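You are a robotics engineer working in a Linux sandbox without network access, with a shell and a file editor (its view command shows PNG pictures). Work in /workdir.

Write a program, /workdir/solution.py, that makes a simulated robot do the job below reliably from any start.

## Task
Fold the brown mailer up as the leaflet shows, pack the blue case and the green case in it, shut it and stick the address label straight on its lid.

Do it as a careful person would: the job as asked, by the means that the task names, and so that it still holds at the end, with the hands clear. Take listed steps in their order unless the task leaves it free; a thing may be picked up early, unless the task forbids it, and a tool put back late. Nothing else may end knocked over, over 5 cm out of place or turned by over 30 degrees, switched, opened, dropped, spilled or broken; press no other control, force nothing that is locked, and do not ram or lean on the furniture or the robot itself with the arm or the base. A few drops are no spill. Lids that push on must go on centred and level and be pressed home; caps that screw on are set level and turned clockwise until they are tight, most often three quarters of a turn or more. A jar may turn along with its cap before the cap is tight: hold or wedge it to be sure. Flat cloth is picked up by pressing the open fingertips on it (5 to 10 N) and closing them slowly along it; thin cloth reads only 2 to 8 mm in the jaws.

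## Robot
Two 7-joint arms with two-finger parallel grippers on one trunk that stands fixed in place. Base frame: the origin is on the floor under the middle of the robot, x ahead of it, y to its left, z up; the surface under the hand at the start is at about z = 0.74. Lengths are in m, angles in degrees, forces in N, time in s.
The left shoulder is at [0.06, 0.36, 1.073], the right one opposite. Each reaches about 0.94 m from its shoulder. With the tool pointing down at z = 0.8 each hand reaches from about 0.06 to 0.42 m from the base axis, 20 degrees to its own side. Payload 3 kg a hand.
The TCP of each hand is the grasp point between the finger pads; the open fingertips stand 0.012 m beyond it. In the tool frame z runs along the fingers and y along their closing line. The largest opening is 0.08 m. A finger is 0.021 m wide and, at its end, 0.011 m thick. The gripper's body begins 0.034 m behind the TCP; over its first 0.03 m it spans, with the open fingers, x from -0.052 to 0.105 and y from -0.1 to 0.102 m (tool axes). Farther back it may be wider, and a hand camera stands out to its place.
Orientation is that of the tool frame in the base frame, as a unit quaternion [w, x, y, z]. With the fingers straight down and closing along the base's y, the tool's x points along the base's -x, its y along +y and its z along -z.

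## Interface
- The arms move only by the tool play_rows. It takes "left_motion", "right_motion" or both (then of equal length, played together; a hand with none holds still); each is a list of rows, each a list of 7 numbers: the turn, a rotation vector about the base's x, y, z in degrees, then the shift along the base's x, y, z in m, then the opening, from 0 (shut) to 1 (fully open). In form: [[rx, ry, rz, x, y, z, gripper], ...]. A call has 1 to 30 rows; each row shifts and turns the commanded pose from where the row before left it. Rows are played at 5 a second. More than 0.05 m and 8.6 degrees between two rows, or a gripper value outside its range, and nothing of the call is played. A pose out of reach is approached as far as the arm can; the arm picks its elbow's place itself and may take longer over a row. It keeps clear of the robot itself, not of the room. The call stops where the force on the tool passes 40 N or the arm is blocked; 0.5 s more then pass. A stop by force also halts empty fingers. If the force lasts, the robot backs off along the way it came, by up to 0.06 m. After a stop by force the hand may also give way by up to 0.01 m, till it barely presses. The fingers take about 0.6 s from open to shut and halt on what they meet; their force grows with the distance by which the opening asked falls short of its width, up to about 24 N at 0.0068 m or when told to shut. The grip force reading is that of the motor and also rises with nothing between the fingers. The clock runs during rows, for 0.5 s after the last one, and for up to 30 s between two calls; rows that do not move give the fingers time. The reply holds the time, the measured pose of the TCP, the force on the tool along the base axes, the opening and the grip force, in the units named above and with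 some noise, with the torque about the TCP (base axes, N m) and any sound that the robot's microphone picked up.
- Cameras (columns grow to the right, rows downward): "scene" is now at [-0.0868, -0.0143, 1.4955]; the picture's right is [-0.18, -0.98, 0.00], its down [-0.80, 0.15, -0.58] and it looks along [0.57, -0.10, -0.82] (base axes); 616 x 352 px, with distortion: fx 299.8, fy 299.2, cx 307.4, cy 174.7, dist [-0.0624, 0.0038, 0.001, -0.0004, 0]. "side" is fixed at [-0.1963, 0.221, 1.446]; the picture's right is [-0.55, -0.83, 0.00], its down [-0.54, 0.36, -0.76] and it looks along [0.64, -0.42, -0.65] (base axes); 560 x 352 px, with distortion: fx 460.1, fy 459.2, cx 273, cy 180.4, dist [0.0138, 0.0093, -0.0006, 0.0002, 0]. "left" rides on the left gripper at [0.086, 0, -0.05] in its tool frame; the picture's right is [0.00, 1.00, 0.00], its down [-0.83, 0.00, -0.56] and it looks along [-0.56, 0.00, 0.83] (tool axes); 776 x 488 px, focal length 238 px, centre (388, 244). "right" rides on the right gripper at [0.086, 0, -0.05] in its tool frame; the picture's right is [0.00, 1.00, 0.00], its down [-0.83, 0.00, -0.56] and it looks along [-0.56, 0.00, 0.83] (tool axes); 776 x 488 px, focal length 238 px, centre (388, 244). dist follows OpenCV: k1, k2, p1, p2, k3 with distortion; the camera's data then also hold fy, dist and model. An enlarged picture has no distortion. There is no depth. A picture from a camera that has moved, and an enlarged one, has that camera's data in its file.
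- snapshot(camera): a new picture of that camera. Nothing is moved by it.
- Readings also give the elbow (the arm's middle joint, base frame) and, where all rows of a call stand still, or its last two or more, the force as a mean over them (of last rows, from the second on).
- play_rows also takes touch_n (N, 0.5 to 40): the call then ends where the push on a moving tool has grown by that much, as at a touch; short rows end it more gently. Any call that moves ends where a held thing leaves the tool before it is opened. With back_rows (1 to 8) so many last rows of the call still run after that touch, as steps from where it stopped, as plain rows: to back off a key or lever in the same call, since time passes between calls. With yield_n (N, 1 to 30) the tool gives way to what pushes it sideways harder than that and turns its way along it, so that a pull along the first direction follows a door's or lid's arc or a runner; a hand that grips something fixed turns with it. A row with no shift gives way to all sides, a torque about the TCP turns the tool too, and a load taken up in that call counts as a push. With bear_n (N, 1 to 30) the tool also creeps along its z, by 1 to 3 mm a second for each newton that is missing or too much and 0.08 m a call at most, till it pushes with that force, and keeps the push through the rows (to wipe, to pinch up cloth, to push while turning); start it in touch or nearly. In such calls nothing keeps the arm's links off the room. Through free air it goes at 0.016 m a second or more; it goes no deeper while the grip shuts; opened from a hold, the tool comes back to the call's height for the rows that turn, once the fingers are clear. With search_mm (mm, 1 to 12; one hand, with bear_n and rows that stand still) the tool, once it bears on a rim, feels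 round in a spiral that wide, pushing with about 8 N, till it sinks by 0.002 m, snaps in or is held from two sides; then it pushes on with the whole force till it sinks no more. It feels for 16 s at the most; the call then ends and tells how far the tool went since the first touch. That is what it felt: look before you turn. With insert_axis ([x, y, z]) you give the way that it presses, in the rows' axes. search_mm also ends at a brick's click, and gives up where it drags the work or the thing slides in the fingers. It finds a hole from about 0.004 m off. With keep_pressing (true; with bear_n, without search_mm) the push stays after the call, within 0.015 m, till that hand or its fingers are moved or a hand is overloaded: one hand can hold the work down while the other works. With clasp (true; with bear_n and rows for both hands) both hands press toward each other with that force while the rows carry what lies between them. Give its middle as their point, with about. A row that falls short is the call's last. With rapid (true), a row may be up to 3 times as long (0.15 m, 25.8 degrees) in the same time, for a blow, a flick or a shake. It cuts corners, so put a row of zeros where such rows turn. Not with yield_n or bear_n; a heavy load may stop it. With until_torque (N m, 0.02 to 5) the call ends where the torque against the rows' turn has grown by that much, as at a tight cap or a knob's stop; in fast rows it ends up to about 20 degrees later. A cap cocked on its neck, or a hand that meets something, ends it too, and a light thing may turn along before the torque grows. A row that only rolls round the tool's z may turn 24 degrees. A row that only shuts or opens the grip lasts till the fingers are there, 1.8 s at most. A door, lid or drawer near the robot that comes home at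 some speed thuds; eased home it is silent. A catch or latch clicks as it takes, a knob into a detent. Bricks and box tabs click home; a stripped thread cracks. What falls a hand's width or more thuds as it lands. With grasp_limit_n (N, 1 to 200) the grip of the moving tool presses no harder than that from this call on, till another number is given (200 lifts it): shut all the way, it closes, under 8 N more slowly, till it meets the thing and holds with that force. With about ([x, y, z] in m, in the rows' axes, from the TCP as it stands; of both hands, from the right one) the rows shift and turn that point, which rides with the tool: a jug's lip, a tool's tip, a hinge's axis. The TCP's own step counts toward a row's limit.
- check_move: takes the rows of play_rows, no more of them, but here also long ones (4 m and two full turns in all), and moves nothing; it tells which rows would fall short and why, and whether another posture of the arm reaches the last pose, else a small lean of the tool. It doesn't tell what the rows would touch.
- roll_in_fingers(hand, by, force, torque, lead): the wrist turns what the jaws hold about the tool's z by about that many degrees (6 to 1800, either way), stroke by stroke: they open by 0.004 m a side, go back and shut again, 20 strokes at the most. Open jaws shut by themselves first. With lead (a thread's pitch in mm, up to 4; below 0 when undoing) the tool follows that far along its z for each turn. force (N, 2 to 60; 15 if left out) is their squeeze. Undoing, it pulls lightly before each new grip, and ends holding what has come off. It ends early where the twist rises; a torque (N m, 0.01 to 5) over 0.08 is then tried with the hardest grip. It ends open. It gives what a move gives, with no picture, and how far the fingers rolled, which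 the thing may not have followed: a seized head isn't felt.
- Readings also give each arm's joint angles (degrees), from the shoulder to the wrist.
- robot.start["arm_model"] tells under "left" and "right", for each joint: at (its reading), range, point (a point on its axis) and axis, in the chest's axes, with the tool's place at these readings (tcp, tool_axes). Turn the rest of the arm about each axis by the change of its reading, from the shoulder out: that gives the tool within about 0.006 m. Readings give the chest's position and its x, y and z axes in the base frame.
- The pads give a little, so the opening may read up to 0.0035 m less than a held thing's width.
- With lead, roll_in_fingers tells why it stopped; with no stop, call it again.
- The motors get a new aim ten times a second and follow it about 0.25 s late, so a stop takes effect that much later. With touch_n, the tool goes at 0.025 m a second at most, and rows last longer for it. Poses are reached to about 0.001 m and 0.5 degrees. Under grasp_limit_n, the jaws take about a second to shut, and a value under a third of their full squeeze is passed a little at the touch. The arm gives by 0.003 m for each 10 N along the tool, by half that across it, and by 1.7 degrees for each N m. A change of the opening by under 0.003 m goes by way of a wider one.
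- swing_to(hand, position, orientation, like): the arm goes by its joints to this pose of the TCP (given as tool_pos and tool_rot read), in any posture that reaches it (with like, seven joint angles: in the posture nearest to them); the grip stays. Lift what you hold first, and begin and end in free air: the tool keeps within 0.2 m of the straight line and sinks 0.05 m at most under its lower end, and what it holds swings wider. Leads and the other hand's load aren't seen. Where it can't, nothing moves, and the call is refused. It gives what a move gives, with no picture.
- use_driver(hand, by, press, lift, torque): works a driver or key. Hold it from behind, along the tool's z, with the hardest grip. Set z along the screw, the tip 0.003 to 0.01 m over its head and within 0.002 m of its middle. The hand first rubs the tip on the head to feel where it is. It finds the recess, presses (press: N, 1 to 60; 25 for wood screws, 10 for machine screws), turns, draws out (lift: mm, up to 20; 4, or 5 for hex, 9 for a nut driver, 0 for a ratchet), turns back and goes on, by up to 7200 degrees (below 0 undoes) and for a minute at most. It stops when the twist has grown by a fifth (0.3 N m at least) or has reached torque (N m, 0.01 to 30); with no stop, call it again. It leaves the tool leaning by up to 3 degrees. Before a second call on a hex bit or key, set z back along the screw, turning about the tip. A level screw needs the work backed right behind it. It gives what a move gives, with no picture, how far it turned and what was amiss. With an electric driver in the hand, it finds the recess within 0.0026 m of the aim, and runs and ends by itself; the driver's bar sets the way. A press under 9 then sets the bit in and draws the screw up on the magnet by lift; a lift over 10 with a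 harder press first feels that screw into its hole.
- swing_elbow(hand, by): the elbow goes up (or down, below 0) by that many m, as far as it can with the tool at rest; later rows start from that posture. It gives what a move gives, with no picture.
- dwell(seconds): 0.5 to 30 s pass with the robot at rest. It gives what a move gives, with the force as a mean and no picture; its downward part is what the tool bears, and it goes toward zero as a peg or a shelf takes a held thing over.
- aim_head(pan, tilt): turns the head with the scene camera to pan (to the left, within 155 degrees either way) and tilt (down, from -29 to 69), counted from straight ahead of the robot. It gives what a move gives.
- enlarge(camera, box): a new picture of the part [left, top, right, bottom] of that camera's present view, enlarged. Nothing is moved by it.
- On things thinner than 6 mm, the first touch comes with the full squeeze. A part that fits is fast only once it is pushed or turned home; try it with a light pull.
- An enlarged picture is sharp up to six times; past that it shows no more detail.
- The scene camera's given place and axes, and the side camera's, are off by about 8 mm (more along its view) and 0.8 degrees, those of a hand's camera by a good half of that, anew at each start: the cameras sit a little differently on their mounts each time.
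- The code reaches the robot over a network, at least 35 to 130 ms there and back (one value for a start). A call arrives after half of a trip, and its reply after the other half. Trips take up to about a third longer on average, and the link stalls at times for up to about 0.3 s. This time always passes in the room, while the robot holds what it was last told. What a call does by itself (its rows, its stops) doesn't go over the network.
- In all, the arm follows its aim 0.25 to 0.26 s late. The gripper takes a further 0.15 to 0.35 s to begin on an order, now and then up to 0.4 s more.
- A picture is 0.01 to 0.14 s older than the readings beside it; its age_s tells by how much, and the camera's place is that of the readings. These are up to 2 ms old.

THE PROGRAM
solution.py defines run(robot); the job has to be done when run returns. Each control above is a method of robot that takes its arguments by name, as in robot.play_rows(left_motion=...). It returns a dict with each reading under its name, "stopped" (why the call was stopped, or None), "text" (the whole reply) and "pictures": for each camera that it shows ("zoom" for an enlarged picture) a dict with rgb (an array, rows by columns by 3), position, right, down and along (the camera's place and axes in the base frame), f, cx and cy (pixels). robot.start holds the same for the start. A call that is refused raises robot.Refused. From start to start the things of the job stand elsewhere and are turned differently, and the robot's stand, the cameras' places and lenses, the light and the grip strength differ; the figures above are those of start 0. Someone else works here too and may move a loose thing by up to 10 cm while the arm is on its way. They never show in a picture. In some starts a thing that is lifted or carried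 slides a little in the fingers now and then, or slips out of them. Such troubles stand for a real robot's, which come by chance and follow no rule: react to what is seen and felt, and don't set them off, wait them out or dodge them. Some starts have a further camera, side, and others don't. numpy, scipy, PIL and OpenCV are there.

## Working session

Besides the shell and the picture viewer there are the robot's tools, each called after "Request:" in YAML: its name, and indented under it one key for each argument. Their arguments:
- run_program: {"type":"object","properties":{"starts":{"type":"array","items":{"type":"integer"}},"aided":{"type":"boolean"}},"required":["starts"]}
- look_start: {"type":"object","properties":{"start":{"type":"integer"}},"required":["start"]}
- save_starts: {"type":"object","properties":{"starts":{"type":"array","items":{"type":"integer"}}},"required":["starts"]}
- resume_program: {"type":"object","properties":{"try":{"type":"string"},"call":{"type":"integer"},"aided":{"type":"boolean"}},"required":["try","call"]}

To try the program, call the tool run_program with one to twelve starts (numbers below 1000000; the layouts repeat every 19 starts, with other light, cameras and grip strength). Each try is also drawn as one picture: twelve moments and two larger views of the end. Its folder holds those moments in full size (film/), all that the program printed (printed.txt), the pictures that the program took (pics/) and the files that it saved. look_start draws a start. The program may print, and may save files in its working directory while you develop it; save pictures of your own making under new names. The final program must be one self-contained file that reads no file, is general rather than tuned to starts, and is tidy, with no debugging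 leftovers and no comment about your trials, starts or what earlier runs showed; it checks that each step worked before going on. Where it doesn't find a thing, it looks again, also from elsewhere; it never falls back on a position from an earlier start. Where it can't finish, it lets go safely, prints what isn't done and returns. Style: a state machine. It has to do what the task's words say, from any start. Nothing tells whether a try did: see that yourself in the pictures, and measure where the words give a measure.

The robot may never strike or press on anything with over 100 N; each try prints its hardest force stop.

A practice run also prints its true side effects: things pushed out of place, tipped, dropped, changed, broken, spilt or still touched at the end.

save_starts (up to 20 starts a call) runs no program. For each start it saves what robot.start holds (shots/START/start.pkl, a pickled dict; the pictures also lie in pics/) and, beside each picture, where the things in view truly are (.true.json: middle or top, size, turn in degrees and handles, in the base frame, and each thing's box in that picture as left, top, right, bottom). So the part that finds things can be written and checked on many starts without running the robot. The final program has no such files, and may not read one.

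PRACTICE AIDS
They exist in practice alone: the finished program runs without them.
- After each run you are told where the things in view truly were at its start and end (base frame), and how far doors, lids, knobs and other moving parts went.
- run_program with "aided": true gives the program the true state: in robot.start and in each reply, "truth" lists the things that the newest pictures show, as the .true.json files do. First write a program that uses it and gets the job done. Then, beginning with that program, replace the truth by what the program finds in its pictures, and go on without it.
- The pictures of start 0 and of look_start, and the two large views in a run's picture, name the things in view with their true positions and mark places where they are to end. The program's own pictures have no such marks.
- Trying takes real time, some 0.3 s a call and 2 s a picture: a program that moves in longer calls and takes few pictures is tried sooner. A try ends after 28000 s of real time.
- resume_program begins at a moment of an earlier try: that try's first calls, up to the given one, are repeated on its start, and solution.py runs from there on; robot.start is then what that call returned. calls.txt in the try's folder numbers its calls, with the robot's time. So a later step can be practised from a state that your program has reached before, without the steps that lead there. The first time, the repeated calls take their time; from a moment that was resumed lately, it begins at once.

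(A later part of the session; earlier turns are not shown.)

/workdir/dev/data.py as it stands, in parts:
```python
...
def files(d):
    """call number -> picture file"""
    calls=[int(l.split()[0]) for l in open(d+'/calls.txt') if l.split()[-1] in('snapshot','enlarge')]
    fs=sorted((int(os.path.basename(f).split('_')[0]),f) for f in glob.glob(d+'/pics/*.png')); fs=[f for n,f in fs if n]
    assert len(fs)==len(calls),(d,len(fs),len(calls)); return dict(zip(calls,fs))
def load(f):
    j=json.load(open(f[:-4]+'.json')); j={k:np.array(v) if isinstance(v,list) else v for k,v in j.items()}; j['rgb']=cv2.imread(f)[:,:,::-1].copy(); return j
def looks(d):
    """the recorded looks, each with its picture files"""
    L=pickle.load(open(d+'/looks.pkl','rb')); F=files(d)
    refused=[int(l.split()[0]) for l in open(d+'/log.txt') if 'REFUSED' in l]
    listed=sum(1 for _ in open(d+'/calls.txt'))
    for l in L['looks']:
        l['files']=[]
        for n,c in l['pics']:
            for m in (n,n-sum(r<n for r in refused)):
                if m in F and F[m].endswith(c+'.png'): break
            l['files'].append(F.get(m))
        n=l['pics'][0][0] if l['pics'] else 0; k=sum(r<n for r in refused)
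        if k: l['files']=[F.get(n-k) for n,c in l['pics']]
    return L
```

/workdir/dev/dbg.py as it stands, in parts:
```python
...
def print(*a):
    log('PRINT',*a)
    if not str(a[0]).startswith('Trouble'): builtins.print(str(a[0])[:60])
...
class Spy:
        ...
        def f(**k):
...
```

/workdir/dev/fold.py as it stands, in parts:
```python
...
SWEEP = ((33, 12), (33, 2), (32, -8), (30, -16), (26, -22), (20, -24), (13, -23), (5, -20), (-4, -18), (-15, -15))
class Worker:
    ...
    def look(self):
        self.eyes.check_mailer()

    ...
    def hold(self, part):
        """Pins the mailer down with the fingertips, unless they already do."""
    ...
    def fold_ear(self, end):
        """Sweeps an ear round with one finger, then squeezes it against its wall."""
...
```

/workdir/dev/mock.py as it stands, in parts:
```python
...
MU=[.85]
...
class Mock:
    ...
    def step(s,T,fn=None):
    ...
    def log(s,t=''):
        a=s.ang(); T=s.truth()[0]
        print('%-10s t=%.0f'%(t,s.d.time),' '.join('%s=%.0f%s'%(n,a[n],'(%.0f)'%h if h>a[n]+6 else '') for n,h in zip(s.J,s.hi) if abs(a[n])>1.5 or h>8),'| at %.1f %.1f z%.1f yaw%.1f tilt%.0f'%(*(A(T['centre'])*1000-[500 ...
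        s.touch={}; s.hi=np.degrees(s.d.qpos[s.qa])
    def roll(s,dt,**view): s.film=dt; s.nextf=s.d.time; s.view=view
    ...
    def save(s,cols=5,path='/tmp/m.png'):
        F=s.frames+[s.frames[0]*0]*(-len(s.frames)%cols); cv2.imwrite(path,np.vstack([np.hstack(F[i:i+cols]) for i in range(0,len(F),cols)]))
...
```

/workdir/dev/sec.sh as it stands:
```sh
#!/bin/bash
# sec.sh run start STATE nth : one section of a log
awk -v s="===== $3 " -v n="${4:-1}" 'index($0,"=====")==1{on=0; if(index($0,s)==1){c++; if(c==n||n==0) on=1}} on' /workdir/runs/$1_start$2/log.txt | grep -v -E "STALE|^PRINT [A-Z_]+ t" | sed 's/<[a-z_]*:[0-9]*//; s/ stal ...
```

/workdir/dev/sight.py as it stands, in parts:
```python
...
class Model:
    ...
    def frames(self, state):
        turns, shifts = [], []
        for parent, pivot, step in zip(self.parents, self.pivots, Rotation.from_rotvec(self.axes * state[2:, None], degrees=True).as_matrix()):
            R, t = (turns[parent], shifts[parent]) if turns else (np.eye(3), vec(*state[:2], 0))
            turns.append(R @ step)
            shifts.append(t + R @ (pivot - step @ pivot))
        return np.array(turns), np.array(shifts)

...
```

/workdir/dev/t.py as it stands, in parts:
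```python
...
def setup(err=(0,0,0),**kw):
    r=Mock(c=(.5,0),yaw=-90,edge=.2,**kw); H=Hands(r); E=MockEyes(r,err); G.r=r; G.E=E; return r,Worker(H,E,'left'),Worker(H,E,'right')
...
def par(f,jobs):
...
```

```bash
cd /workdir; ls runs/066_start3 runs/066_start3/film | head -40; ls runs/066_start3/pics | sed -n 1,400p | grep -E "^3[23]" | head -30
```

```text
runs/066_start3:
calls.txt
film
film.png
log.txt
looks.pkl
pics
printed.txt
solution.py

runs/066_start3/film:
00_0s.png
01_26s.png
02_58s.png
03_85s.png
04_112s.png
05_147s.png
06_193s.png
07_243s.png
08_302s.png
09_382s.png
10_500s.png
11_615s.png
320_left.json
320_left.png
321_right.json
321_right.png
322_zoom.json
322_zoom.png
326_left.json
326_left.png
327_right.json
327_right.png
328_zoom.json
328_zoom.png
337_left.json
337_left.png
338_right.json
338_right.png
339_zoom.json
339_zoom.png
```

```bash
cd /workdir/dev
cat > t7.py <<'E'
from t import *
import mock
def go(err,mu,bw,lid=4,v=1,film=0):
    mock.MU[0]=mu
    r,L,R=setup(err,sets=dict(fw=84,bw=bw,lid=lid,rfe=92,rbe=-13,lbe=-13,lfe=-13),now=dict(bw=bw),dahl=0)
    L.hold('flap'); r.log('held'); VERB[0]=v
    if film: r.roll(.6,az=70,el=25,at=(.55,-.08,.81),size=.35)
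    R.fold_ear(1); r.step(1); r.log('end')
    if film: r.frames=r.frames[-20:]; r.save(5)
if __name__=='__main__': par(go,eval(sys.argv[1]))
E
python t7.py "[((0,0,0),.85,77),((0,0,0),.85,72),((0,0,0),.85,84),((0,2,0),1.1,77)]" | cut -c1-230
```

```text
((0, 0, 0), 0.85, 77)
held       t=11 fw=81 bw=73 lid=3 rfe=89 rbe=-12(0) lfe=-12(0) lbe=-12(0) | at -0.3 0.0 z0.1 yaw0.0 tilt0  | Lfin-lwt:12
rise:64 w46.0 t=12 fw=81 bw=73 lid=3 rfe=89 rbe=-12 lfe=-12 lbe=-12 | at -0.3 0.0 z0.1 yaw-0.0 tilt0  | Lfin-lwt:12
fold_ear:277 w46.0 t=15 fw=81 bw=73 lid=3 rfe=88 rbe=-12 lfe=-12 lbe=-12 | at -0.3 0.0 z0.1 yaw-0.0 tilt0  | Lfin-lwt:12
fold_ear:280 w46.0 t=16 fw=81 bw=73 lid=3 rfe=88 rbe=-12 lfe=-12 lbe=-12 | at -0.3 0.0 z0.1 yaw-0.0 tilt0  | Lfin-lwt:12
fold_ear:281 w46.0 t=21 fw=81 bw=73(87) lid=3 rfe=88 rbe=137 lfe=-12 lbe=-12 | at -0.2 0.2 z0.6 yaw0.0 tilt0  | Lfin-lwt:12 Rfin-rbe:4 Rpad-rbe:4
fold_ear:282 w10.3 t=23 fw=81 bw=83 lid=3 rfe=88 rbe=158 lfe=-12 lbe=-12 | at 0.2 0.5 z-0.0 yaw0.2 tilt0  | Lfin-lwt:11 Rpad-rbe:7 Rbod-rw:1 Rfin-rbe:1 Rpad-bw:9
fold_ear:283 w52.0 t=24 fw=81 bw=76(83) lid=3 rfe=88 rbe=90(158) lfe=-12 lbe=-12 | at 0.2 0.5 z0.0 yaw0.2 tilt0  | Rpad-bw:1 Rpad-rbe:2 Lfin-lwt:12 Rfin-rbe:1
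fold_ear:284 w52.0 t=25 fw=81 bw=76 lid=3 rfe=88 rbe=90 lfe=-12 lbe=-12 | at 0.2 0.5 z0.1 yaw0.2 tilt0  | Lfin-lwt:12
end        t=26 fw=81 bw=76 lid=3 rfe=88 rbe=90 lfe=-12 lbe=-12 | at 0.2 0.5 z0.0 yaw0.2 tilt0  | Lfin-lwt:12
((0, 0, 0), 0.85, 72)
held       t=11 fw=81 bw=68 lid=3 rfe=89 rbe=-12(0) lfe=-12(0) lbe=-12(0) | at -0.4 0.0 z0.1 yaw0.0 tilt0  | Lfin-lwt:12
rise:64 w46.0 t=12 fw=81 bw=68 lid=3 rfe=89 rbe=-12 lfe=-12 lbe=-12 | at -0.4 0.0 z0.1 yaw0.0 tilt0  | Lfin-lwt:12
fold_ear:277 w46.0 t=15 fw=81 bw=68 lid=3 rfe=88 rbe=-12 lfe=-12 lbe=-12 | at -0.4 0.0 z0.1 yaw0.0 tilt0  | Lfin-lwt:11
fold_ear:280 w46.0 t=16 fw=81 bw=68 lid=3 rfe=88 rbe=-12 lfe=-12 lbe=-12 | at -0.4 0.0 z0.1 yaw0.0 tilt0  | Lfin-lwt:11
fold_ear:281 w46.0 t=21 fw=81 bw=70(82) lid=3 rfe=88 rbe=135 lfe=-12 lbe=-12 | at -0.7 0.1 z0.9 yaw-0.1 tilt1  | Lfin-lwt:12 Rfin-rbe:4 Rpad-rbe:3
fold_ear:282 w10.3 t=23 fw=81 bw=82 lid=3 rfe=88 rbe=158 lfe=-12 lbe=-12 | at -0.2 0.6 z0.0 yaw0.1 tilt0  | Lfin-lwt:12 Rbod-rw:3 Rpad-rbe:7 Rfin-rbe:1 Rpad-bw:10
fold_ear:283 w52.0 t=24 fw=81 bw=70(82) lid=3 rfe=88 rbe=90(158) lfe=-12 lbe=-12 | at -0.2 0.6 z0.1 yaw0.1 tilt0  | Rpad-bw:1 Rpad-rbe:2 Lfin-lwt:12 Rfin-rbe:1
fold_ear:284 w52.0 t=25 fw=81 bw=70 lid=3 rfe=88 rbe=90 lfe=-12 lbe=-12 | at -0.2 0.6 z0.0 yaw0.1 tilt0  | Lfin-lwt:12
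end        t=26 fw=81 bw=70 lid=3 rfe=88 rbe=90 lfe=-12 lbe=-12 | at -0.2 0.6 z0.0 yaw0.1 tilt0  | Lfin-lwt:12
((0, 0, 0), 0.85, 84)
rise:64 w68.0 t=2 fw=81 bw=81 lid=3 rfe=89 rbe=-12(0) lfe=-12(0) lbe=-12(0) | at -0.3 -0.0 z0.1 yaw-0.0 tilt0  | 
held       t=11 fw=81 bw=81 lid=3 rfe=89 rbe=-12 lfe=-12 lbe=-12 | at -0.3 0.0 z0.1 yaw0.0 tilt0  | Lfin-lwt:12
rise:64 w46.0 t=12 fw=81 bw=81 lid=3 rfe=89 rbe=-12 lfe=-12 lbe=-12 | at -0.3 0.0 z0.1 yaw0.0 tilt0  | Lfin-lwt:12
fold_ear:277 w46.0 t=15 fw=81 bw=81 lid=3 rfe=88 rbe=-12 lfe=-12 lbe=-12 | at -0.3 0.0 z0.1 yaw0.0 tilt0  | Lfin-lwt:12
fold_ear:280 w46.0 t=16 fw=81 bw=81 lid=3 rfe=88 rbe=-12 lfe=-12 lbe=-12 | at -0.3 0.0 z0.1 yaw0.0 tilt0  | Lfin-lwt:12
fold_ear:281 w46.1 t=21 fw=81 bw=76(91) lid=3 rfe=88 rbe=140 lfe=-12 lbe=-12 | at 0.3 0.3 z0.6 yaw0.2 tilt0  | Lfin-lwt:12 Rfin-rbe:4 Rpad-rbe:4
fold_ear:282 w10.2 t=23 fw=81 bw=84 lid=3 rfe=88 rbe=158 lfe=-12 lbe=-12 | at 0.6 0.5 z-0.0 yaw0.4 tilt0  | Lfin-lwt:12 Rpad-rbe:8 Rpad-bw:10
fold_ear:283 w52.0 t=24 fw=81 bw=79 lid=3 rfe=88 rbe=89(158) lfe=-12 lbe=-12 | at 0.6 0.4 z0.1 yaw0.3 tilt0  | Rpad-bw:1 Rpad-rbe:2 Lfin-lwt:12 Rfin-rbe:1
fold_ear:284 w52.0 t=25 fw=81 bw=79 lid=3 rfe=88 rbe=89 lfe=-12 lbe=-12 | at 0.6 0.4 z0.1 yaw0.3 tilt0  | Lfin-lwt:12
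end        t=26 fw=81 bw=79 lid=3 rfe=88 rbe=88 lfe=-12 lbe=-12 | at 0.5 0.4 z0.1 yaw0.3 tilt0  | Lfin-lwt:12
((0, 2, 0), 1.1, 77)
rise:64 w68.0 t=2 fw=81 bw=73 lid=3 rfe=89 rbe=-12(0) lfe=-12(0) lbe=-12(0) | at -0.4 -0.0 z0.1 yaw-0.0 tilt0  | 
held       t=11 fw=81 bw=73 lid=3 rfe=89 rbe=-12 lfe=-12 lbe=-12 | at -0.3 0.0 z0.0 yaw0.0 tilt0  | Lfin-lwt:12
rise:64 w46.0 t=12 fw=81 bw=73 lid=3 rfe=89 rbe=-12 lfe=-12 lbe=-12 | at -0.3 0.0 z0.0 yaw0.0 tilt0  | Lfin-lwt:12
fold_ear:277 w46.0 t=15 fw=81 bw=73 lid=3 rfe=88 rbe=-12 lfe=-12 lbe=-12 | at -0.3 0.0 z0.0 yaw0.0 tilt0  | Lfin-lwt:12
fold_ear:280 w46.0 t=16 fw=81 bw=73 lid=3 rfe=88 rbe=-12 lfe=-12 lbe=-12 | at -0.3 0.0 z0.0 yaw0.0 tilt0  | Lfin-lwt:12
fold_ear:281 w46.0 t=21 fw=81 bw=74(87) lid=3 rfe=88 rbe=142 lfe=-12 lbe=-12 | at -0.1 0.2 z0.6 yaw0.1 tilt0  | Lfin-lwt:12 Rfin-rbe:4 Rpad-rbe:6
fold_ear:282 w10.5 t=23 fw=81 bw=81 lid=3 rfe=88 rbe=158 lfe=-12 lbe=-12 | at 0.4 0.6 z0.0 yaw0.3 tilt0  | Lfin-lwt:12 Rpad-rbe:8 Rbod-rw:1 Rpad-bw:10
fold_ear:283 w52.0 t=24 fw=81 bw=75 lid=3 rfe=88 rbe=90(158) lfe=-12 lbe=-12 | at 0.4 0.6 z0.0 yaw0.3 tilt0  | Rpad-bw:3 Rpad-rbe:6 Lfin-lwt:12 Rfin-rbe:1
fold_ear:284 w52.0 t=25 fw=81 bw=75 lid=3 rfe=88 rbe=90 lfe=-12 lbe=-12 | at 0.4 0.6 z0.0 yaw0.3 tilt0  | Lfin-lwt:12
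end        t=26 fw=81 bw=75 lid=3 rfe=88 rbe=90 lfe=-12 lbe=-12 | at 0.4 0.6 z0.0 yaw0.3 tilt0  | Lfin-lwt:11
```

```bash
cd /workdir/runs/066_start3/pics; python -c "
import cv2,numpy as np
ims=[cv2.resize(cv2.imread(f),(776,488)) for f in ('327_right.png','328_zoom.png','338_right.png','339_zoom.png') ]
cv2.imwrite('/tmp/m.png',np.vstack([np.hstack(ims[:2]),np.hstack(ims[2:])]))"; ls | grep -E "^33"
```

```text
337_left.json
337_left.png
338_right.json
338_right.png
339_zoom.json
339_zoom.png
```

View /tmp/m.png

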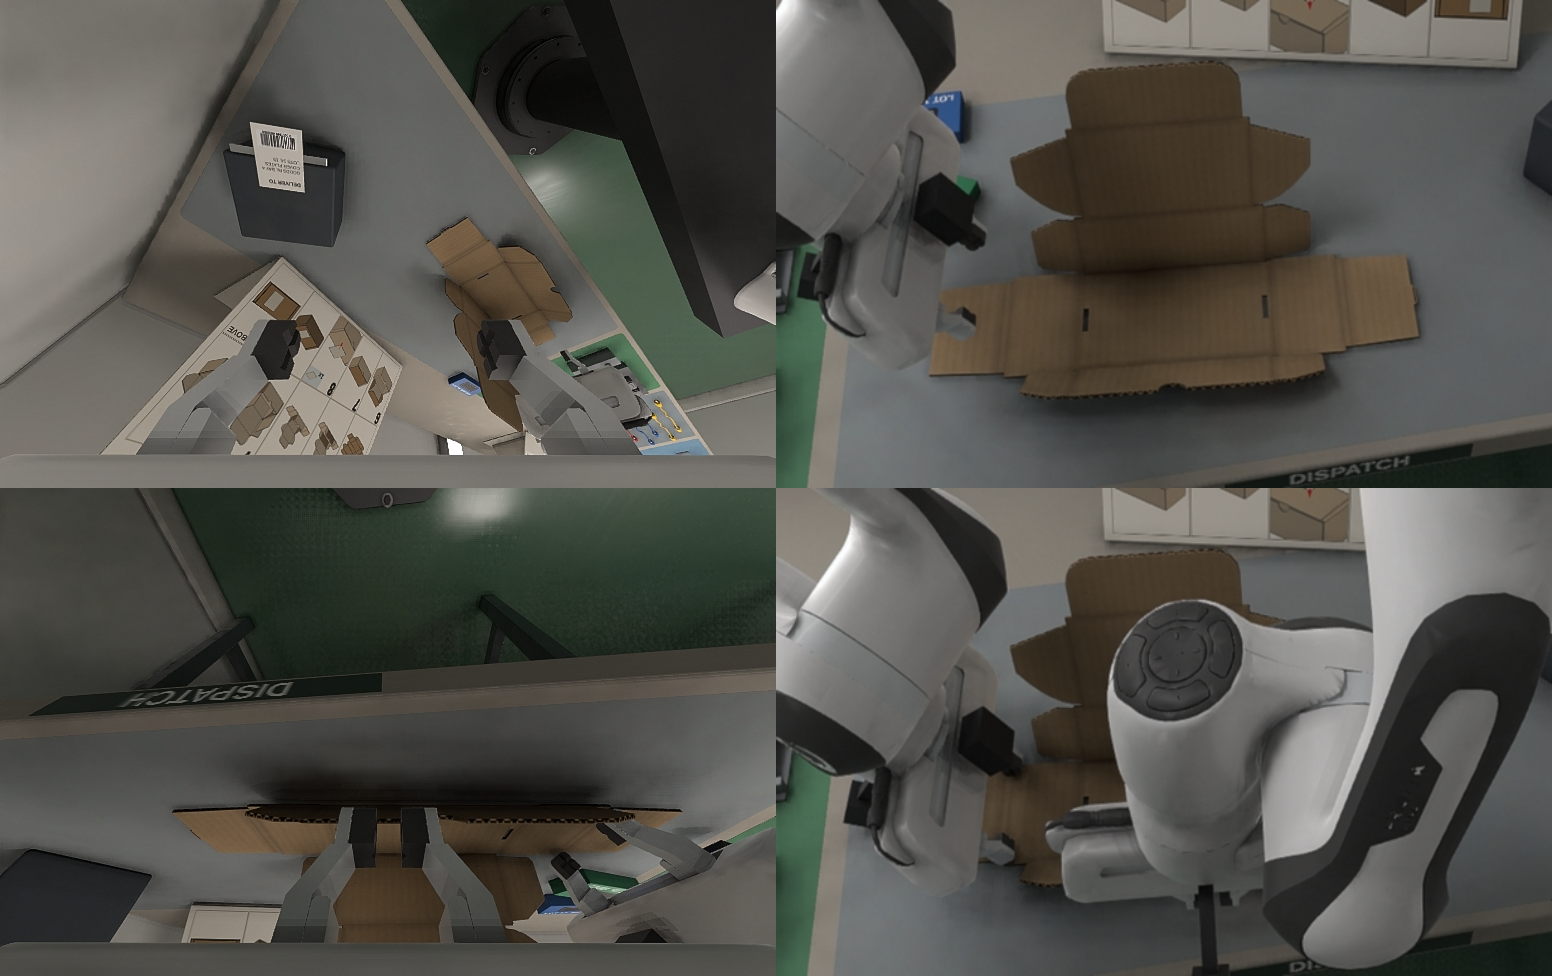

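```bash
cd /workdir/runs/066_start3; head -12 calls.txt | cut -c1-200; ls pics | sed -n 1,14p | tr '\n' ' '; grep -nE "^ *(32[5-9]|33[0-8])\b" calls.txt | cut -c1-160; grep -n "pics" /workdir/dev/rp.py /workdir/dev/off.py | head
```

```text
1 1.0 s play_rows
2 3.6 s swing_to
3 4.5 s play_rows
4 6.8 s swing_to
5 6.9 s snapshot
6 7.0 s snapshot
7 7.1 s snapshot
8 19.1 s snapshot
9 19.2 s enlarge
10 21.6 s snapshot
11 21.7 s enlarge
12 23.2 s play_rows
000_left.json 000_left.png 000_right.json 000_right.png 000_scene.json 000_scene.png 000_side.json 000_side.png 006_left.json 006_left.png 007_right.json 007_right.png 008_scene.json 008_scene.png 325:325 453.3 s play_rows
326:326 454.5 s play_rows
327:327 454.5 s snapshot
328:328 454.6 s snapshot
329:329 454.7 s enlarge
330:330 455.7 s play_rows
331:331 460.3 s play_rows
332:332 462.4 s play_rows
333:333 464.4 s play_rows
334:334 465.4 s play_rows
335:335 465.4 s snapshot
336:336 465.5 s snapshot
337:337 465.6 s enlarge
338:338 468.3 s play_rows
```

```bash
cd /workdir/dev; sed -n 1,30p off.py | cut -c1-220; ls /workdir/runs/066_start3/pics | grep png | tr '\n' ' ' | cut -c1-3000
```

```text
"""offline helpers"""
import os; os.environ['OMP_NUM_THREADS']=os.environ['OPENBLAS_NUM_THREADS']='1'
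import glob,sys,time
from data import *
for f in 'core kin shape sight eyes'.split():
    if os.path.exists(f+'.py'): exec(compile(open(f+'.py').read(),f+'.py','exec'))
cv2.setNumThreads(1); np.set_printoptions(precision=1,suppress=True,linewidth=220)
M=mailer_model()
def short(n): return {'lid':'lid','tuck flap':'tuck'}.get(n,''.join(w[0] for w in n.split()))
class R0:
    def __init__(s,model,reply): s.start=dict(reply,arm_model=model)
def hands_of(L): return Hands(R0(L['model'],L['looks'][0]['reply']))
def tstate(l): return vec(*l['site'][0][:2]*1000,l['site'][1],*[l['angles'][n] for n in M.names[1:]])
def cam(f): return {'zoom':'scene'}.get(f.split('_')[-1][:-4],f.split('_')[-1][:-4])
def draw(v,model,state,im=None,col=(0,255,0)):
    if im is None: im=np.clip(255*(v.rgb/max(60,np.percentile(v.rgb,99)))**.8,0,255).astype('u1')[...,::-1].copy(); m=v.robot_depth<1e4; im[m]=im[m]*.7+[70,0,0]
    c,_=cv2.findContours(v.silhouette(model.solids(state)),cv2.RETR_LIST,cv2.CHAIN_APPROX_NONE); cv2.drawContours(im,c,-1,col,1); return im
def sheet(ims,cols=3,w=660,h=415,out='/tmp/m.png'):
    T=[]
    for im in ims:
        k=min(w/im.shape[1],h/im.shape[0]); im=cv2.resize(im,None,fx=k,fy=k,interpolation=cv2.INTER_AREA if k<1 else cv2.INTER_LINEAR)[:h,:w]; t=np.zeros((h,w,3),'u1'); t[:im.shape[0],:im.shape[1]]=im; T.append(t)
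    while len(T)%cols: T.append(T[0]*0)
    cv2.imwrite(out,np.vstack([np.hstack(T[i:i+cols]) for i in range(0,len(T),cols)]))
DIRS=sorted(glob.glob('../data/*'))
000_left.png 000_right.png 000_scene.png 000_side.png 006_left.png 007_right.png 008_scene.png 009_left.png 011_zoom.png 012_left.png 013_zoom.png 017_left.png 018_zoom.png 020_left.png 021_zoom.png 023_left.png 024_zoom.png 035_left.png 036_zoom.png 037_left.png 038_right.png 039_zoom.png 047_left.png 048_right.png 049_zoom.png 060_left.png 061_right.png 062_zoom.png 069_left.png 070_right.png 071_zoom.png 082_left.png 083_right.png 084_zoom.png 088_left.png 089_right.png 090_zoom.png 099_left.png 100_right.png 101_zoom.png 104_left.png 105_right.png 106_zoom.png 115_left.png 117_right.png 118_zoom.png 121_left.png 122_right.png 123_zoom.png 132_left.png 133_right.png 134_zoom.png 140_left.png 141_right.png 142_zoom.png 145_left.png 146_right.png 147_zoom.png 157_left.png 158_right.png 159_zoom.png 176_left.png 177_right.png 178_zoom.png 179_left.png 180_right.png 181_zoom.png 187_left.png 188_right.png 189_zoom.png 202_left.png 203_right.png 204_zoom.png 206_left.png 207_right.png 208_zoom.png 226_left.png 227_right.png 228_zoom.png 233_left.png 234_right.png 235_zoom.png 238_left.png 239_right.png 240_zoom.png 250_left.png 251_right.png 252_zoom.png 264_left.png 265_right.png 266_zoom.png 270_left.png 271_right.png 272_zoom.png 279_left.png 280_right.png 281_zoom.png 289_left.png 290_right.png 291_zoom.png 299_left.png 300_right.png 301_zoom.png 306_left.png 307_right.png 308_zoom.png 315_left.png 316_right.png 317_zoom.png 320_left.png 321_right.png 322_zoom.png 326_left.png 327_right.png 328_zoom.png 337_left.png 338_right.png 339_zoom.png 346_left.png 347_right.png 348_zoom.png 353_left.png 354_right.png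 355_zoom.png 362_left.png 363_right.png 364_zoom.png 367_left.png 368_right.png 369_zoom.png 375_left.png 376_right.png 377_zoom.png 382_left.png 383_right.png 384_zoom.png 399_left.png 400_right.png 401_zoom.png 406_left.png 407_right.png 408_zoom.png 411_left.png 412_right.png 413_zoom.png 420_left.png 421_right.png 422_zoom.png 426_left.png 427_right.png 428_zoom.png 435_left.png 436_right.png 437_zoom.png 440_left.png 441_right.png 442_zoom.png 450_left.png 451_right.png 452_zoom.png 455_left.png 456_right.png 457_zoom.png 464_left.png 465_right.png 466_zoom.png 469_left.png 470_right.png 471_zoom.png 479_left.png 480_right.png 481_zoom.png 484_left.png 485_right.png 486_zoom.png 
```

```bash
cd /workdir/dev; cat > lk.py <<'E'
"""lk.py run start look[,look..] [cams] : pictures of looks"""
import sys,glob,pickle,cv2,numpy as np
def files(d):
    calls=[int(l.split()[0]) for l in open(d+'/calls.txt') if l.split()[-1] in('snapshot','enlarge')]
    F=sorted((f for f in glob.glob(d+'/pics/*.png') if '/000_' not in f),key=lambda f:int(f.split('/')[-1].split('_')[0]))
    if len(F)!=len(calls): print('mismatch',len(F),len(calls))
    return dict(zip(calls,F))
if __name__=='__main__':
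    d='/workdir/runs/%s_start%s'%tuple(sys.argv[1:3]); M=files(d); L=pickle.load(open(d+'/looks.pkl','rb'))['looks']; cams=sys.argv[4].split(',') if len(sys.argv)>4 else('left','right','zoom','scene')
    ims=[]
    for i in map(int,sys.argv[3].split(',')):
        for n,c in L[i]['pics']:
            if c in cams:
                im=cv2.resize(cv2.imread(M[n]),(660,415)); im=(255*(im/max(60,np.percentile(im,99))).clip(0,1)**.8).astype('u1'); cv2.putText(im,'%d %s'%(i,M[n].split('/')[-1]),(4,16),0,.5,(0,255,255),1); ims.append(im)
    k=min(3,len(ims)) if len(ims)!=4 else 2; ims+=[ims[0]*0]*(-len(ims)%k); cv2.imwrite('/tmp/m.png',np.vstack([np.hstack(ims[i:i+k]) for i in range(0,len(ims),k)]))
E
python lk.py 066 3 43,44
```

```text
(no output)
```

View /tmp/m.png

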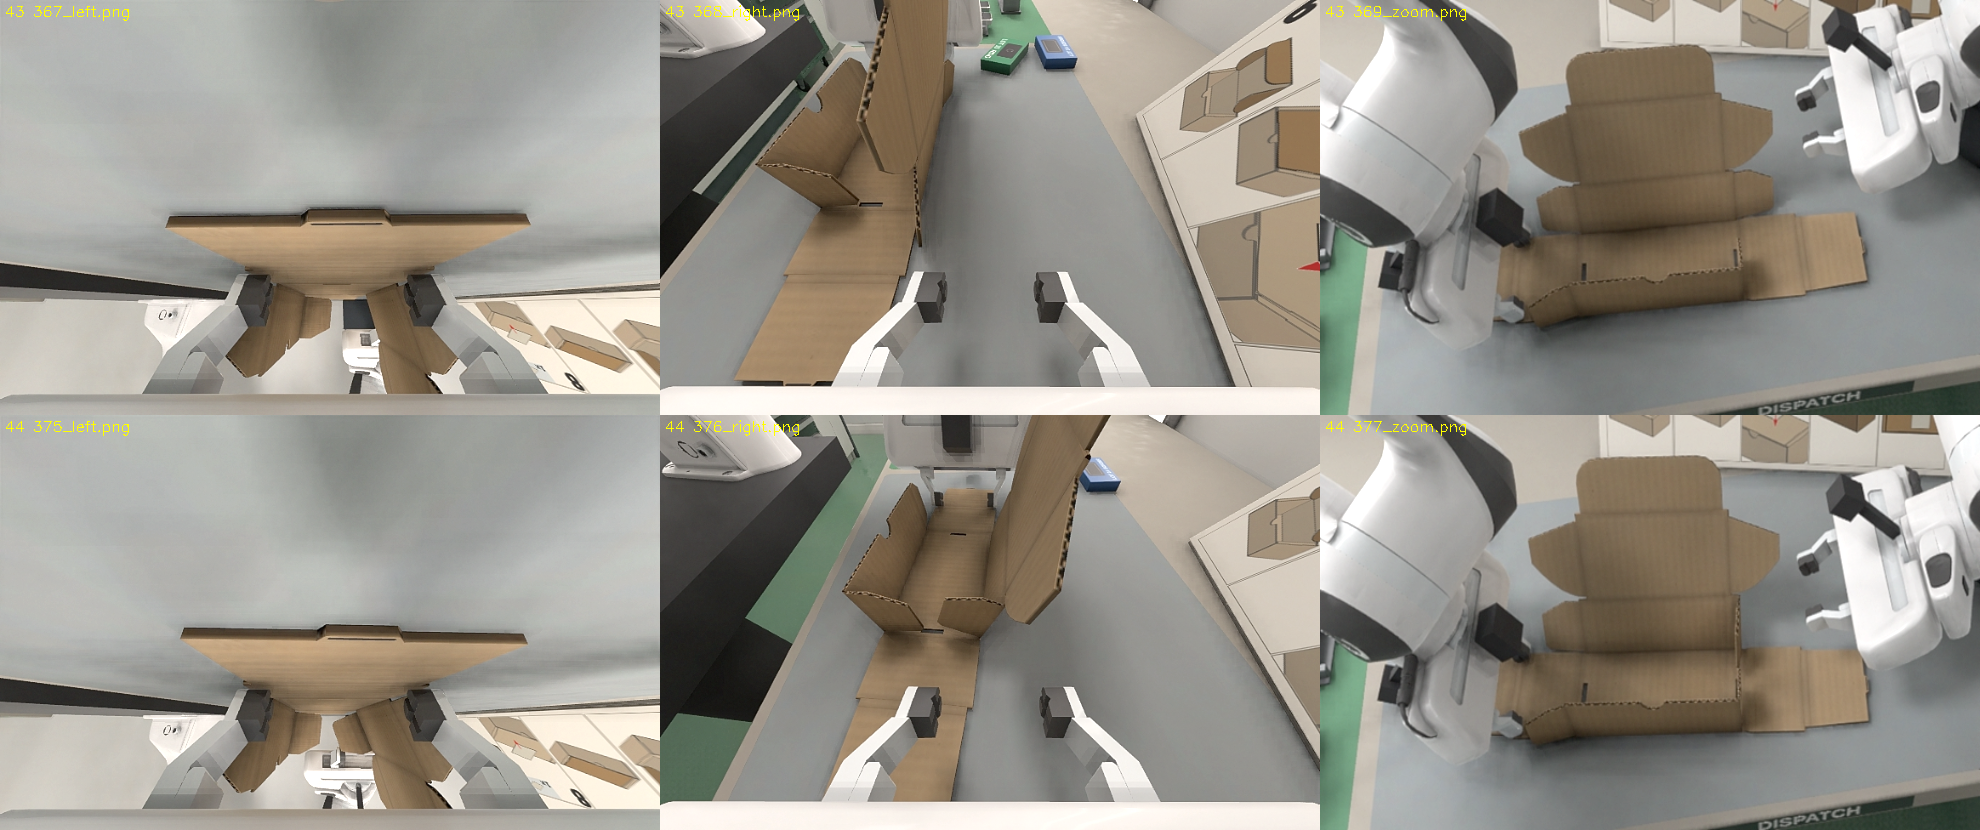

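```bash
cd /workdir/dev; for k in 0 1 10; do ./sec.sh 066 $k LEFT_EARS 1 200 | tail -16; done; cat > t7.py <<'E'
from t import *
import mock,t
PATHS={0:SWEEP,
1:((37,14),(37,6),(35,-2),(32,-9),(28,-15),(22,-21),(14,-25),(5,-25),(-5,-22),(-15,-17)),
2:((37,16),(37,8),(34,0),(30,-7),(25,-13),(19,-18),(12,-22),(4,-24),(-5,-23),(-15,-18)),
}
def go(path,err,mu,bw,ear,cc=.45,v=0,end=1):
    mock.MU[0]=mu; t.SWEEP=PATHS[path]
    r,L,R=setup(err,sets=dict(fw=86,bw=bw+3,lid=4,rfe=92 if end>0 else -13,rbe=-13,lbe=-13,lfe=-13),dahl=0)
    for n in('rbe','rfe'): r.L[r.J.index(n)]*=ear
    r.m.geom_friction[[i for i in range(r.m.ngeom) if abs(r.m.geom_friction[i,0]-.45)<1e-6],0]=cc
    with contextlib.redirect_stdout(io.StringIO()): L.hold('flap'); r.log('held')
    VERB[0]=v
    R.fold_ear(end); r.step(1); r.log('end')
if __name__=='__main__': par(go,eval(sys.argv[1]))
E
python t7.py "[(p,(0,0,0),1.0,77,e,cc) for p in(0,1,2) for e,cc in((1.5,.45),(2.2,.45),(2.2,.8))]" | cut -c1-230
```

```text
   look 60 #463 m0.93 cpu0.2 @470 -89 -89.1 fw=83 bw=83 lid=13 tuck=-18 lfe=-13 lbe=-11 rfe=91 rbe=94 row=91 rwt=94 riw=85 rlw=4
464 t626 fold_ear:1224 L p[-126 -114   42] F[0 0 0] w46.2
465 t630 fold_ear:1225 L p[-78 -64  42] F[-1  0  0] w46.3
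466 t633 fold_ear:1226 L p[-77 -49  41] F[-1  0  0] w9.5
467 t635 fold_ear:1227 L p[-101  -39   41] F[0 0 0] w51.8
468 t636 fold_ear:1228 L p[-161  -39   67] F[0 0 0] w51.8
   look 61 #471 m0.95 cpu0.4 @471 -90 -89.9 fw=83 bw=83 lid=12 tuck=-17 lfe=93 lbe=-12 rfe=91 rbe=94 row=91 rwt=94 riw=85 rlw=3
472 t638 approach:1024 L p[-168    5   59] F[0 0 0] w45.5
473 t639 fold_ear:1221 L p[-164  113   60] F[0 0 0] w45.5
   look 62 #476 m0.94 cpu0.4 @471 -90 -90.0 fw=83 bw=83 lid=12 tuck=-17 lfe=93 lbe=-12 rfe=91 rbe=94 row=90 rwt=94 riw=85
477 t641 fold_ear:1224 L p[-126  113   43] F[0 0 0] w45.5
478 t645 fold_ear:1225 L p[-80  65  40] F[-7  0 -1] w45.9
479 t648 fold_ear:1226 L p[-78  48  40] F[-6 -1 -2] w9.2
480 t650 fold_ear:1227 L p[-99  39  40] F[-1  0  0] w51.7
481 t651 fold_ear:1228 L p[-162   39   65] F[0 1 1] w51.7
   look 63 #484 m0.93/0.94 cpu0.7 @468 -88 -87.4 fw=83 bw=84 lid=14 tuck=-20 lfe=93 lbe=94 llw=3 rfe=91 rbe=94 row=90 rwt=94 riw=85 rlw=3 TRUE rbe:89.4
   look 59 #466 m0.94 cpu0.3 @483 -49 -89.0 fw=84 bw=82 lid=16 tuck=-20 lfe=-14 lbe=-10 rfe=92 rbe=94 row=90 rwt=96 riw=85 rlw=5 TRUE rwt:89.5
467 t617 fold_ear:1224 L p[-124 -113   41] F[ 1 -1  0] w46.4
468 t622 fold_ear:1225 L p[-77 -65  40] F[-1  0  0] w46.6
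469 t624 fold_ear:1226 L p[-76 -49  41] F[ 0  0 -1] w8.4
470 t626 fold_ear:1227 L p[-101  -38   42] F[0 0 0] w51.7
471 t627 fold_ear:1228 L p[-160  -40   67] F[0 1 0] w51.7
   look 60 #474 m0.93/0.93 cpu0.7 @484 -51 -89.5 fw=84 bw=82 lid=14 tuck=-19 lfe=93 lbe=-11 rfe=92 rbe=94 row=92 rwt=97 riw=85 rlw=5 TRUE rwt:90.8
475 t629 approach:1024 L p[-166    7   58] F[0 0 0] w45.7
476 t630 fold_ear:1221 L p[-166  113   58] F[1 0 0] w45.7
   look 61 #479 m0.94 cpu0.5 @484 -51 -89.7 fw=85 bw=83 lid=14 tuck=-18 lfe=94 lbe=-11 rfe=92 rbe=94 row=91 rwt=97 riw=85 rlw=3 TRUE rwt:91.0
480 t632 fold_ear:1224 L p[-124  113   41] F[-1  0 -1] w45.7
481 t637 fold_ear:1225 L p[-80  66  41] F[-7 -1  0] w46.3
482 t639 fold_ear:1226 L p[-79  48  40] F[-4  0 -1] w8.8
483 t641 fold_ear:1227 L p[-101   41   40] F[0 0 0] w52.3
484 t642 fold_ear:1228 L p[-160   40   66] F[1 0 1] w52.3
   look 62 #487 m0.93/0.94 cpu0.5 @480 -49 -87.1 fw=85 bw=84 lid=13 tuck=-20 lfe=94 lbe=93 rfe=92 rbe=94 row=90 rwt=97 riw=85
   look 61 #453 m0.84 cpu0.3 @482 -36 -87.7 fw=85 bw=86 lid=5 tuck=43 lfe=-15 lbe=-13 rfe=92 rbe=89 row=91 rwt=95 riw=85
454 t611 fold_ear:1224 L p[-123 -113   40] F[ 1 -1  0] w46.0
455 t616 fold_ear:1225 L p[-77 -66  40] F[-2  1  1] w46.1
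456 t619 fold_ear:1226 L p[-75 -48  41] F[-2 -1  0] w8.5
457 t621 fold_ear:1227 L p[-102  -39   41] F[0 0 0] w51.9
458 t622 fold_ear:1228 L p[-159  -39   66] F[0 0 0] w51.9
   look 62 #461 m0.91/0.91 cpu0.5 @484 -37 -88.5 fw=85 bw=86 lid=4 tuck=43 lfe=92 lbe=-13 rfe=92 rbe=89 row=91 rwt=95 riw=85
462 t624 approach:1024 L p[-166    6   58] F[1 1 0] w46.1
463 t625 fold_ear:1221 L p[-166  114   58] F[-1 -1  0] w46.1
   look 63 #466 m0.87 cpu0.4 @484 -37 -88.4 fw=85 bw=86 lid=4 tuck=44 lfe=93 lbe=-13 rfe=92 rbe=89 row=90 rwt=95 riw=85
467 t628 fold_ear:1224 L p[-124  113   42] F[-1  0  0] w46.1
468 t632 fold_ear:1225 L p[-79  65  39] F[-6  0 -1] w46.3
469 t635 fold_ear:1226 L p[-79  48  41] F[-4  0 -1] w8.4
470 t637 fold_ear:1227 L p[-100   41   40] F[1 0 0] w51.8
471 t638 fold_ear:1228 L p[-160   41   67] F[0 0 0] w51.8
   look 64 #474 m0.86/0.86 cpu0.7 @483 -37 -87.4 fw=86 bw=86 lid=5 tuck=44 lfe=93 lbe=94 rfe=92 rbe=89 row=91 rwt=95 riw=85 rlw=-3
(0, (0, 0, 0), 1.0, 77, 1.5, 0.45)
end        t=26 fw=83 bw=78(92) lid=3 rfe=81 rbe=80(153) lfe=-12 lbe=-12 | at 0.7 0.8 z0.1 yaw0.4 tilt0  | Lfin-lwt:13 Rfin-rbe:6 Rpad-rbe:9 Rpad-bw:10
(0, (0, 0, 0), 1.0, 77, 2.2, 0.45)
end        t=26 fw=83 bw=78(95) lid=3 rfe=84 rbe=68(142) lfe=-12 lbe=-12 | at 0.6 1.9 z0.0 yaw0.4 tilt0  | Lfin-lwt:13 Rfin-rbe:9 Rpad-rbe:11 Rpad-bw:15
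(0, (0, 0, 0), 1.0, 77, 2.2, 0.8)
end        t=26 fw=83 bw=78(95) lid=3 rfe=84 rbe=68(142) lfe=-12 lbe=-12 | at 0.6 1.9 z0.0 yaw0.4 tilt0  | Lfin-lwt:13 Rfin-rbe:9 Rpad-rbe:11 Rpad-bw:15
(1, (0, 0, 0), 1.0, 77, 1.5, 0.45)
end        t=27 fw=83 bw=78(85) lid=3 rfe=79(86) rbe=77(155) lfe=-12 lbe=-12 | at 0.4 0.6 z0.0 yaw0.3 tilt0  | Lfin-lwt:13 Rfin-rbe:5 Rpad-rbe:9 Rpad-bw:9
(1, (0, 0, 0), 1.0, 77, 2.2, 0.45)
end        t=27 fw=83 bw=78(93) lid=3 rfe=86 rbe=70(144) lfe=-12 lbe=-12 | at 1.0 1.5 z0.1 yaw0.6 tilt0  | Lfin-lwt:13 Rfin-rbe:8 Rpad-rbe:11 Rpad-bw:15
(1, (0, 0, 0), 1.0, 77, 2.2, 0.8)
end        t=27 fw=83 bw=78(93) lid=3 rfe=86 rbe=70(144) lfe=-12 lbe=-12 | at 1.0 1.5 z0.1 yaw0.6 tilt0  | Lfin-lwt:13 Rfin-rbe:8 Rpad-rbe:11 Rpad-bw:15
(2, (0, 0, 0), 1.0, 77, 1.5, 0.45)
end        t=27 fw=83 bw=78(84) lid=3 rfe=79(86) rbe=79(155) lfe=-12 lbe=-12 | at 0.3 0.6 z0.0 yaw0.3 tilt0  | Lfin-lwt:13 Rfin-rbe:5 Rpad-rbe:9 Rpad-bw:9
(2, (0, 0, 0), 1.0, 77, 2.2, 0.45)
end        t=27 fw=83 bw=76(102) lid=3 rfe=86 rbe=56(119) lfe=-12 lbe=-12 | at 2.9 4.4 z0.0 yaw1.6 tilt0  | Lfin-lwt:14 Rfin-rbe:23 Rpad-rbe:5 Rpad-bw:3 Lfin-low:2 Rblo-riw:0
(2, (0, 0, 0), 1.0, 77, 2.2, 0.8)
end        t=27 fw=83 bw=78(107) lid=3 rfe=86 rbe=44(94) rwt=0(8) lfe=-12 lbe=-12 lwt=2 | at -12.2 11.9 z0.1 yaw-4.1 tilt0  | Lfin-lwt:12 Rfin-rbe:30 Lfin-low:16
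```

```bash
cd /workdir/dev; ./sec.sh 066 10 BACK_WALL 1 200 | tail -12;  ./sec.sh 066 10 FRONT_WALL 1 200 | head -14; python lk.py 066 10 $(./sec.sh 066 10 BACK_WALL 1 | grep look | tail -1 | awk '{print $2}'),$(./sec.sh 066 10 FRONT_WALL 1 | grep look | head -1 | awk '{print $2}')
```

```text
248 t328 draw_back_wall:1166 R p[ 11  61 231] F[ 0  0 -1] w39.8
   look 36 #251 m0.96 cpu0.5 @481 -32 -91.6 fw=39 bw=71 lid=6 tuck=2
252 t331 rise:1008 R p[ 10  61 252] F[0 1 0] w9.8
253 t334 swing:233 R p[ 32 148 253] F[0 0 0] w9.8 q[   2   36   30   81   -6   86 -148]
254 t336 travel:1019 R p[ 31 150  57] F[ 0 -1  1] w9.8
   look 37 #257 m0.98 cpu0.4 @482 -33 -91.4 fw=39 bw=71 lid=5 tuck=3
258 t339 crease_wall:1184 R p[31 74 54] F[-1  1  0] w9.8
259 t342 crease_wall:1185 R p[32 15 47] F[-1  7  9] w9.8
260 t343 bear:985 R p[32 14 46] F[ 1  1 14] w9.8
261 t346 bear:985 R p[31 13 38] F[ 2 -3 26] w9.8
262 t348 crease_wall:1188 R p[ 32 148  51] F[0 0 0] w9.8
   look 38 #265 m0.61/0.61 cpu1.8 @482 -32 -91.6 fw=39 bw=86 lid=5 tuck=40 lbe=-13 rbe=5 TRUE bw:123.2 rbe:-12.3
===== FRONT_WALL call 265
266 t351 let_go:1077 L p[-163   -1   63] F[ 0  0 -1] w68.3
267 t353 rise:1008 R p[ 32 150 249] F[1 1 0] w80.1
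268 t357 swing:233 R p[310 -43 283] F[0 1 1] w80.1 q[ -8 -28  11 154   7  54 -47]
269 t359 rise:1008 L p[-163   -2  250] F[0 0 0] w54.4
270 t362 swing:233 L p[-168    0  253] F[1 1 0] w54.4 q[  4  -6  23 137   3  48 -66]
271 t363 travel:1019 L p[-169   -1  103] F[0 0 1] w54.4
   look 39 #274 m0.87 cpu0.2 @482 -31 -91.6 fw=39 bw=85 lid=6 tuck=41 lbe=-13 rbe=3 TRUE tuck:1.3
275 t365 draw:1086 L p[-168    0   32] F[1 0 0] w54.4
276 t367 land:1045 L p[-168    0   17] F[0 0 0] w54.4
277 t369 bear:985 L p[-167    0   15] F[-1 -1  4] w54.5
278 t370 bear:985 L p[-167    0   15] F[-2 -2  9] w54.5
279 t376 draw:1090 L p[-251  -10   14] F[3 0 8] w54.1
280 t378 draw:1092 L p[-184   -2  103] F[0 0 0] w54.1
```

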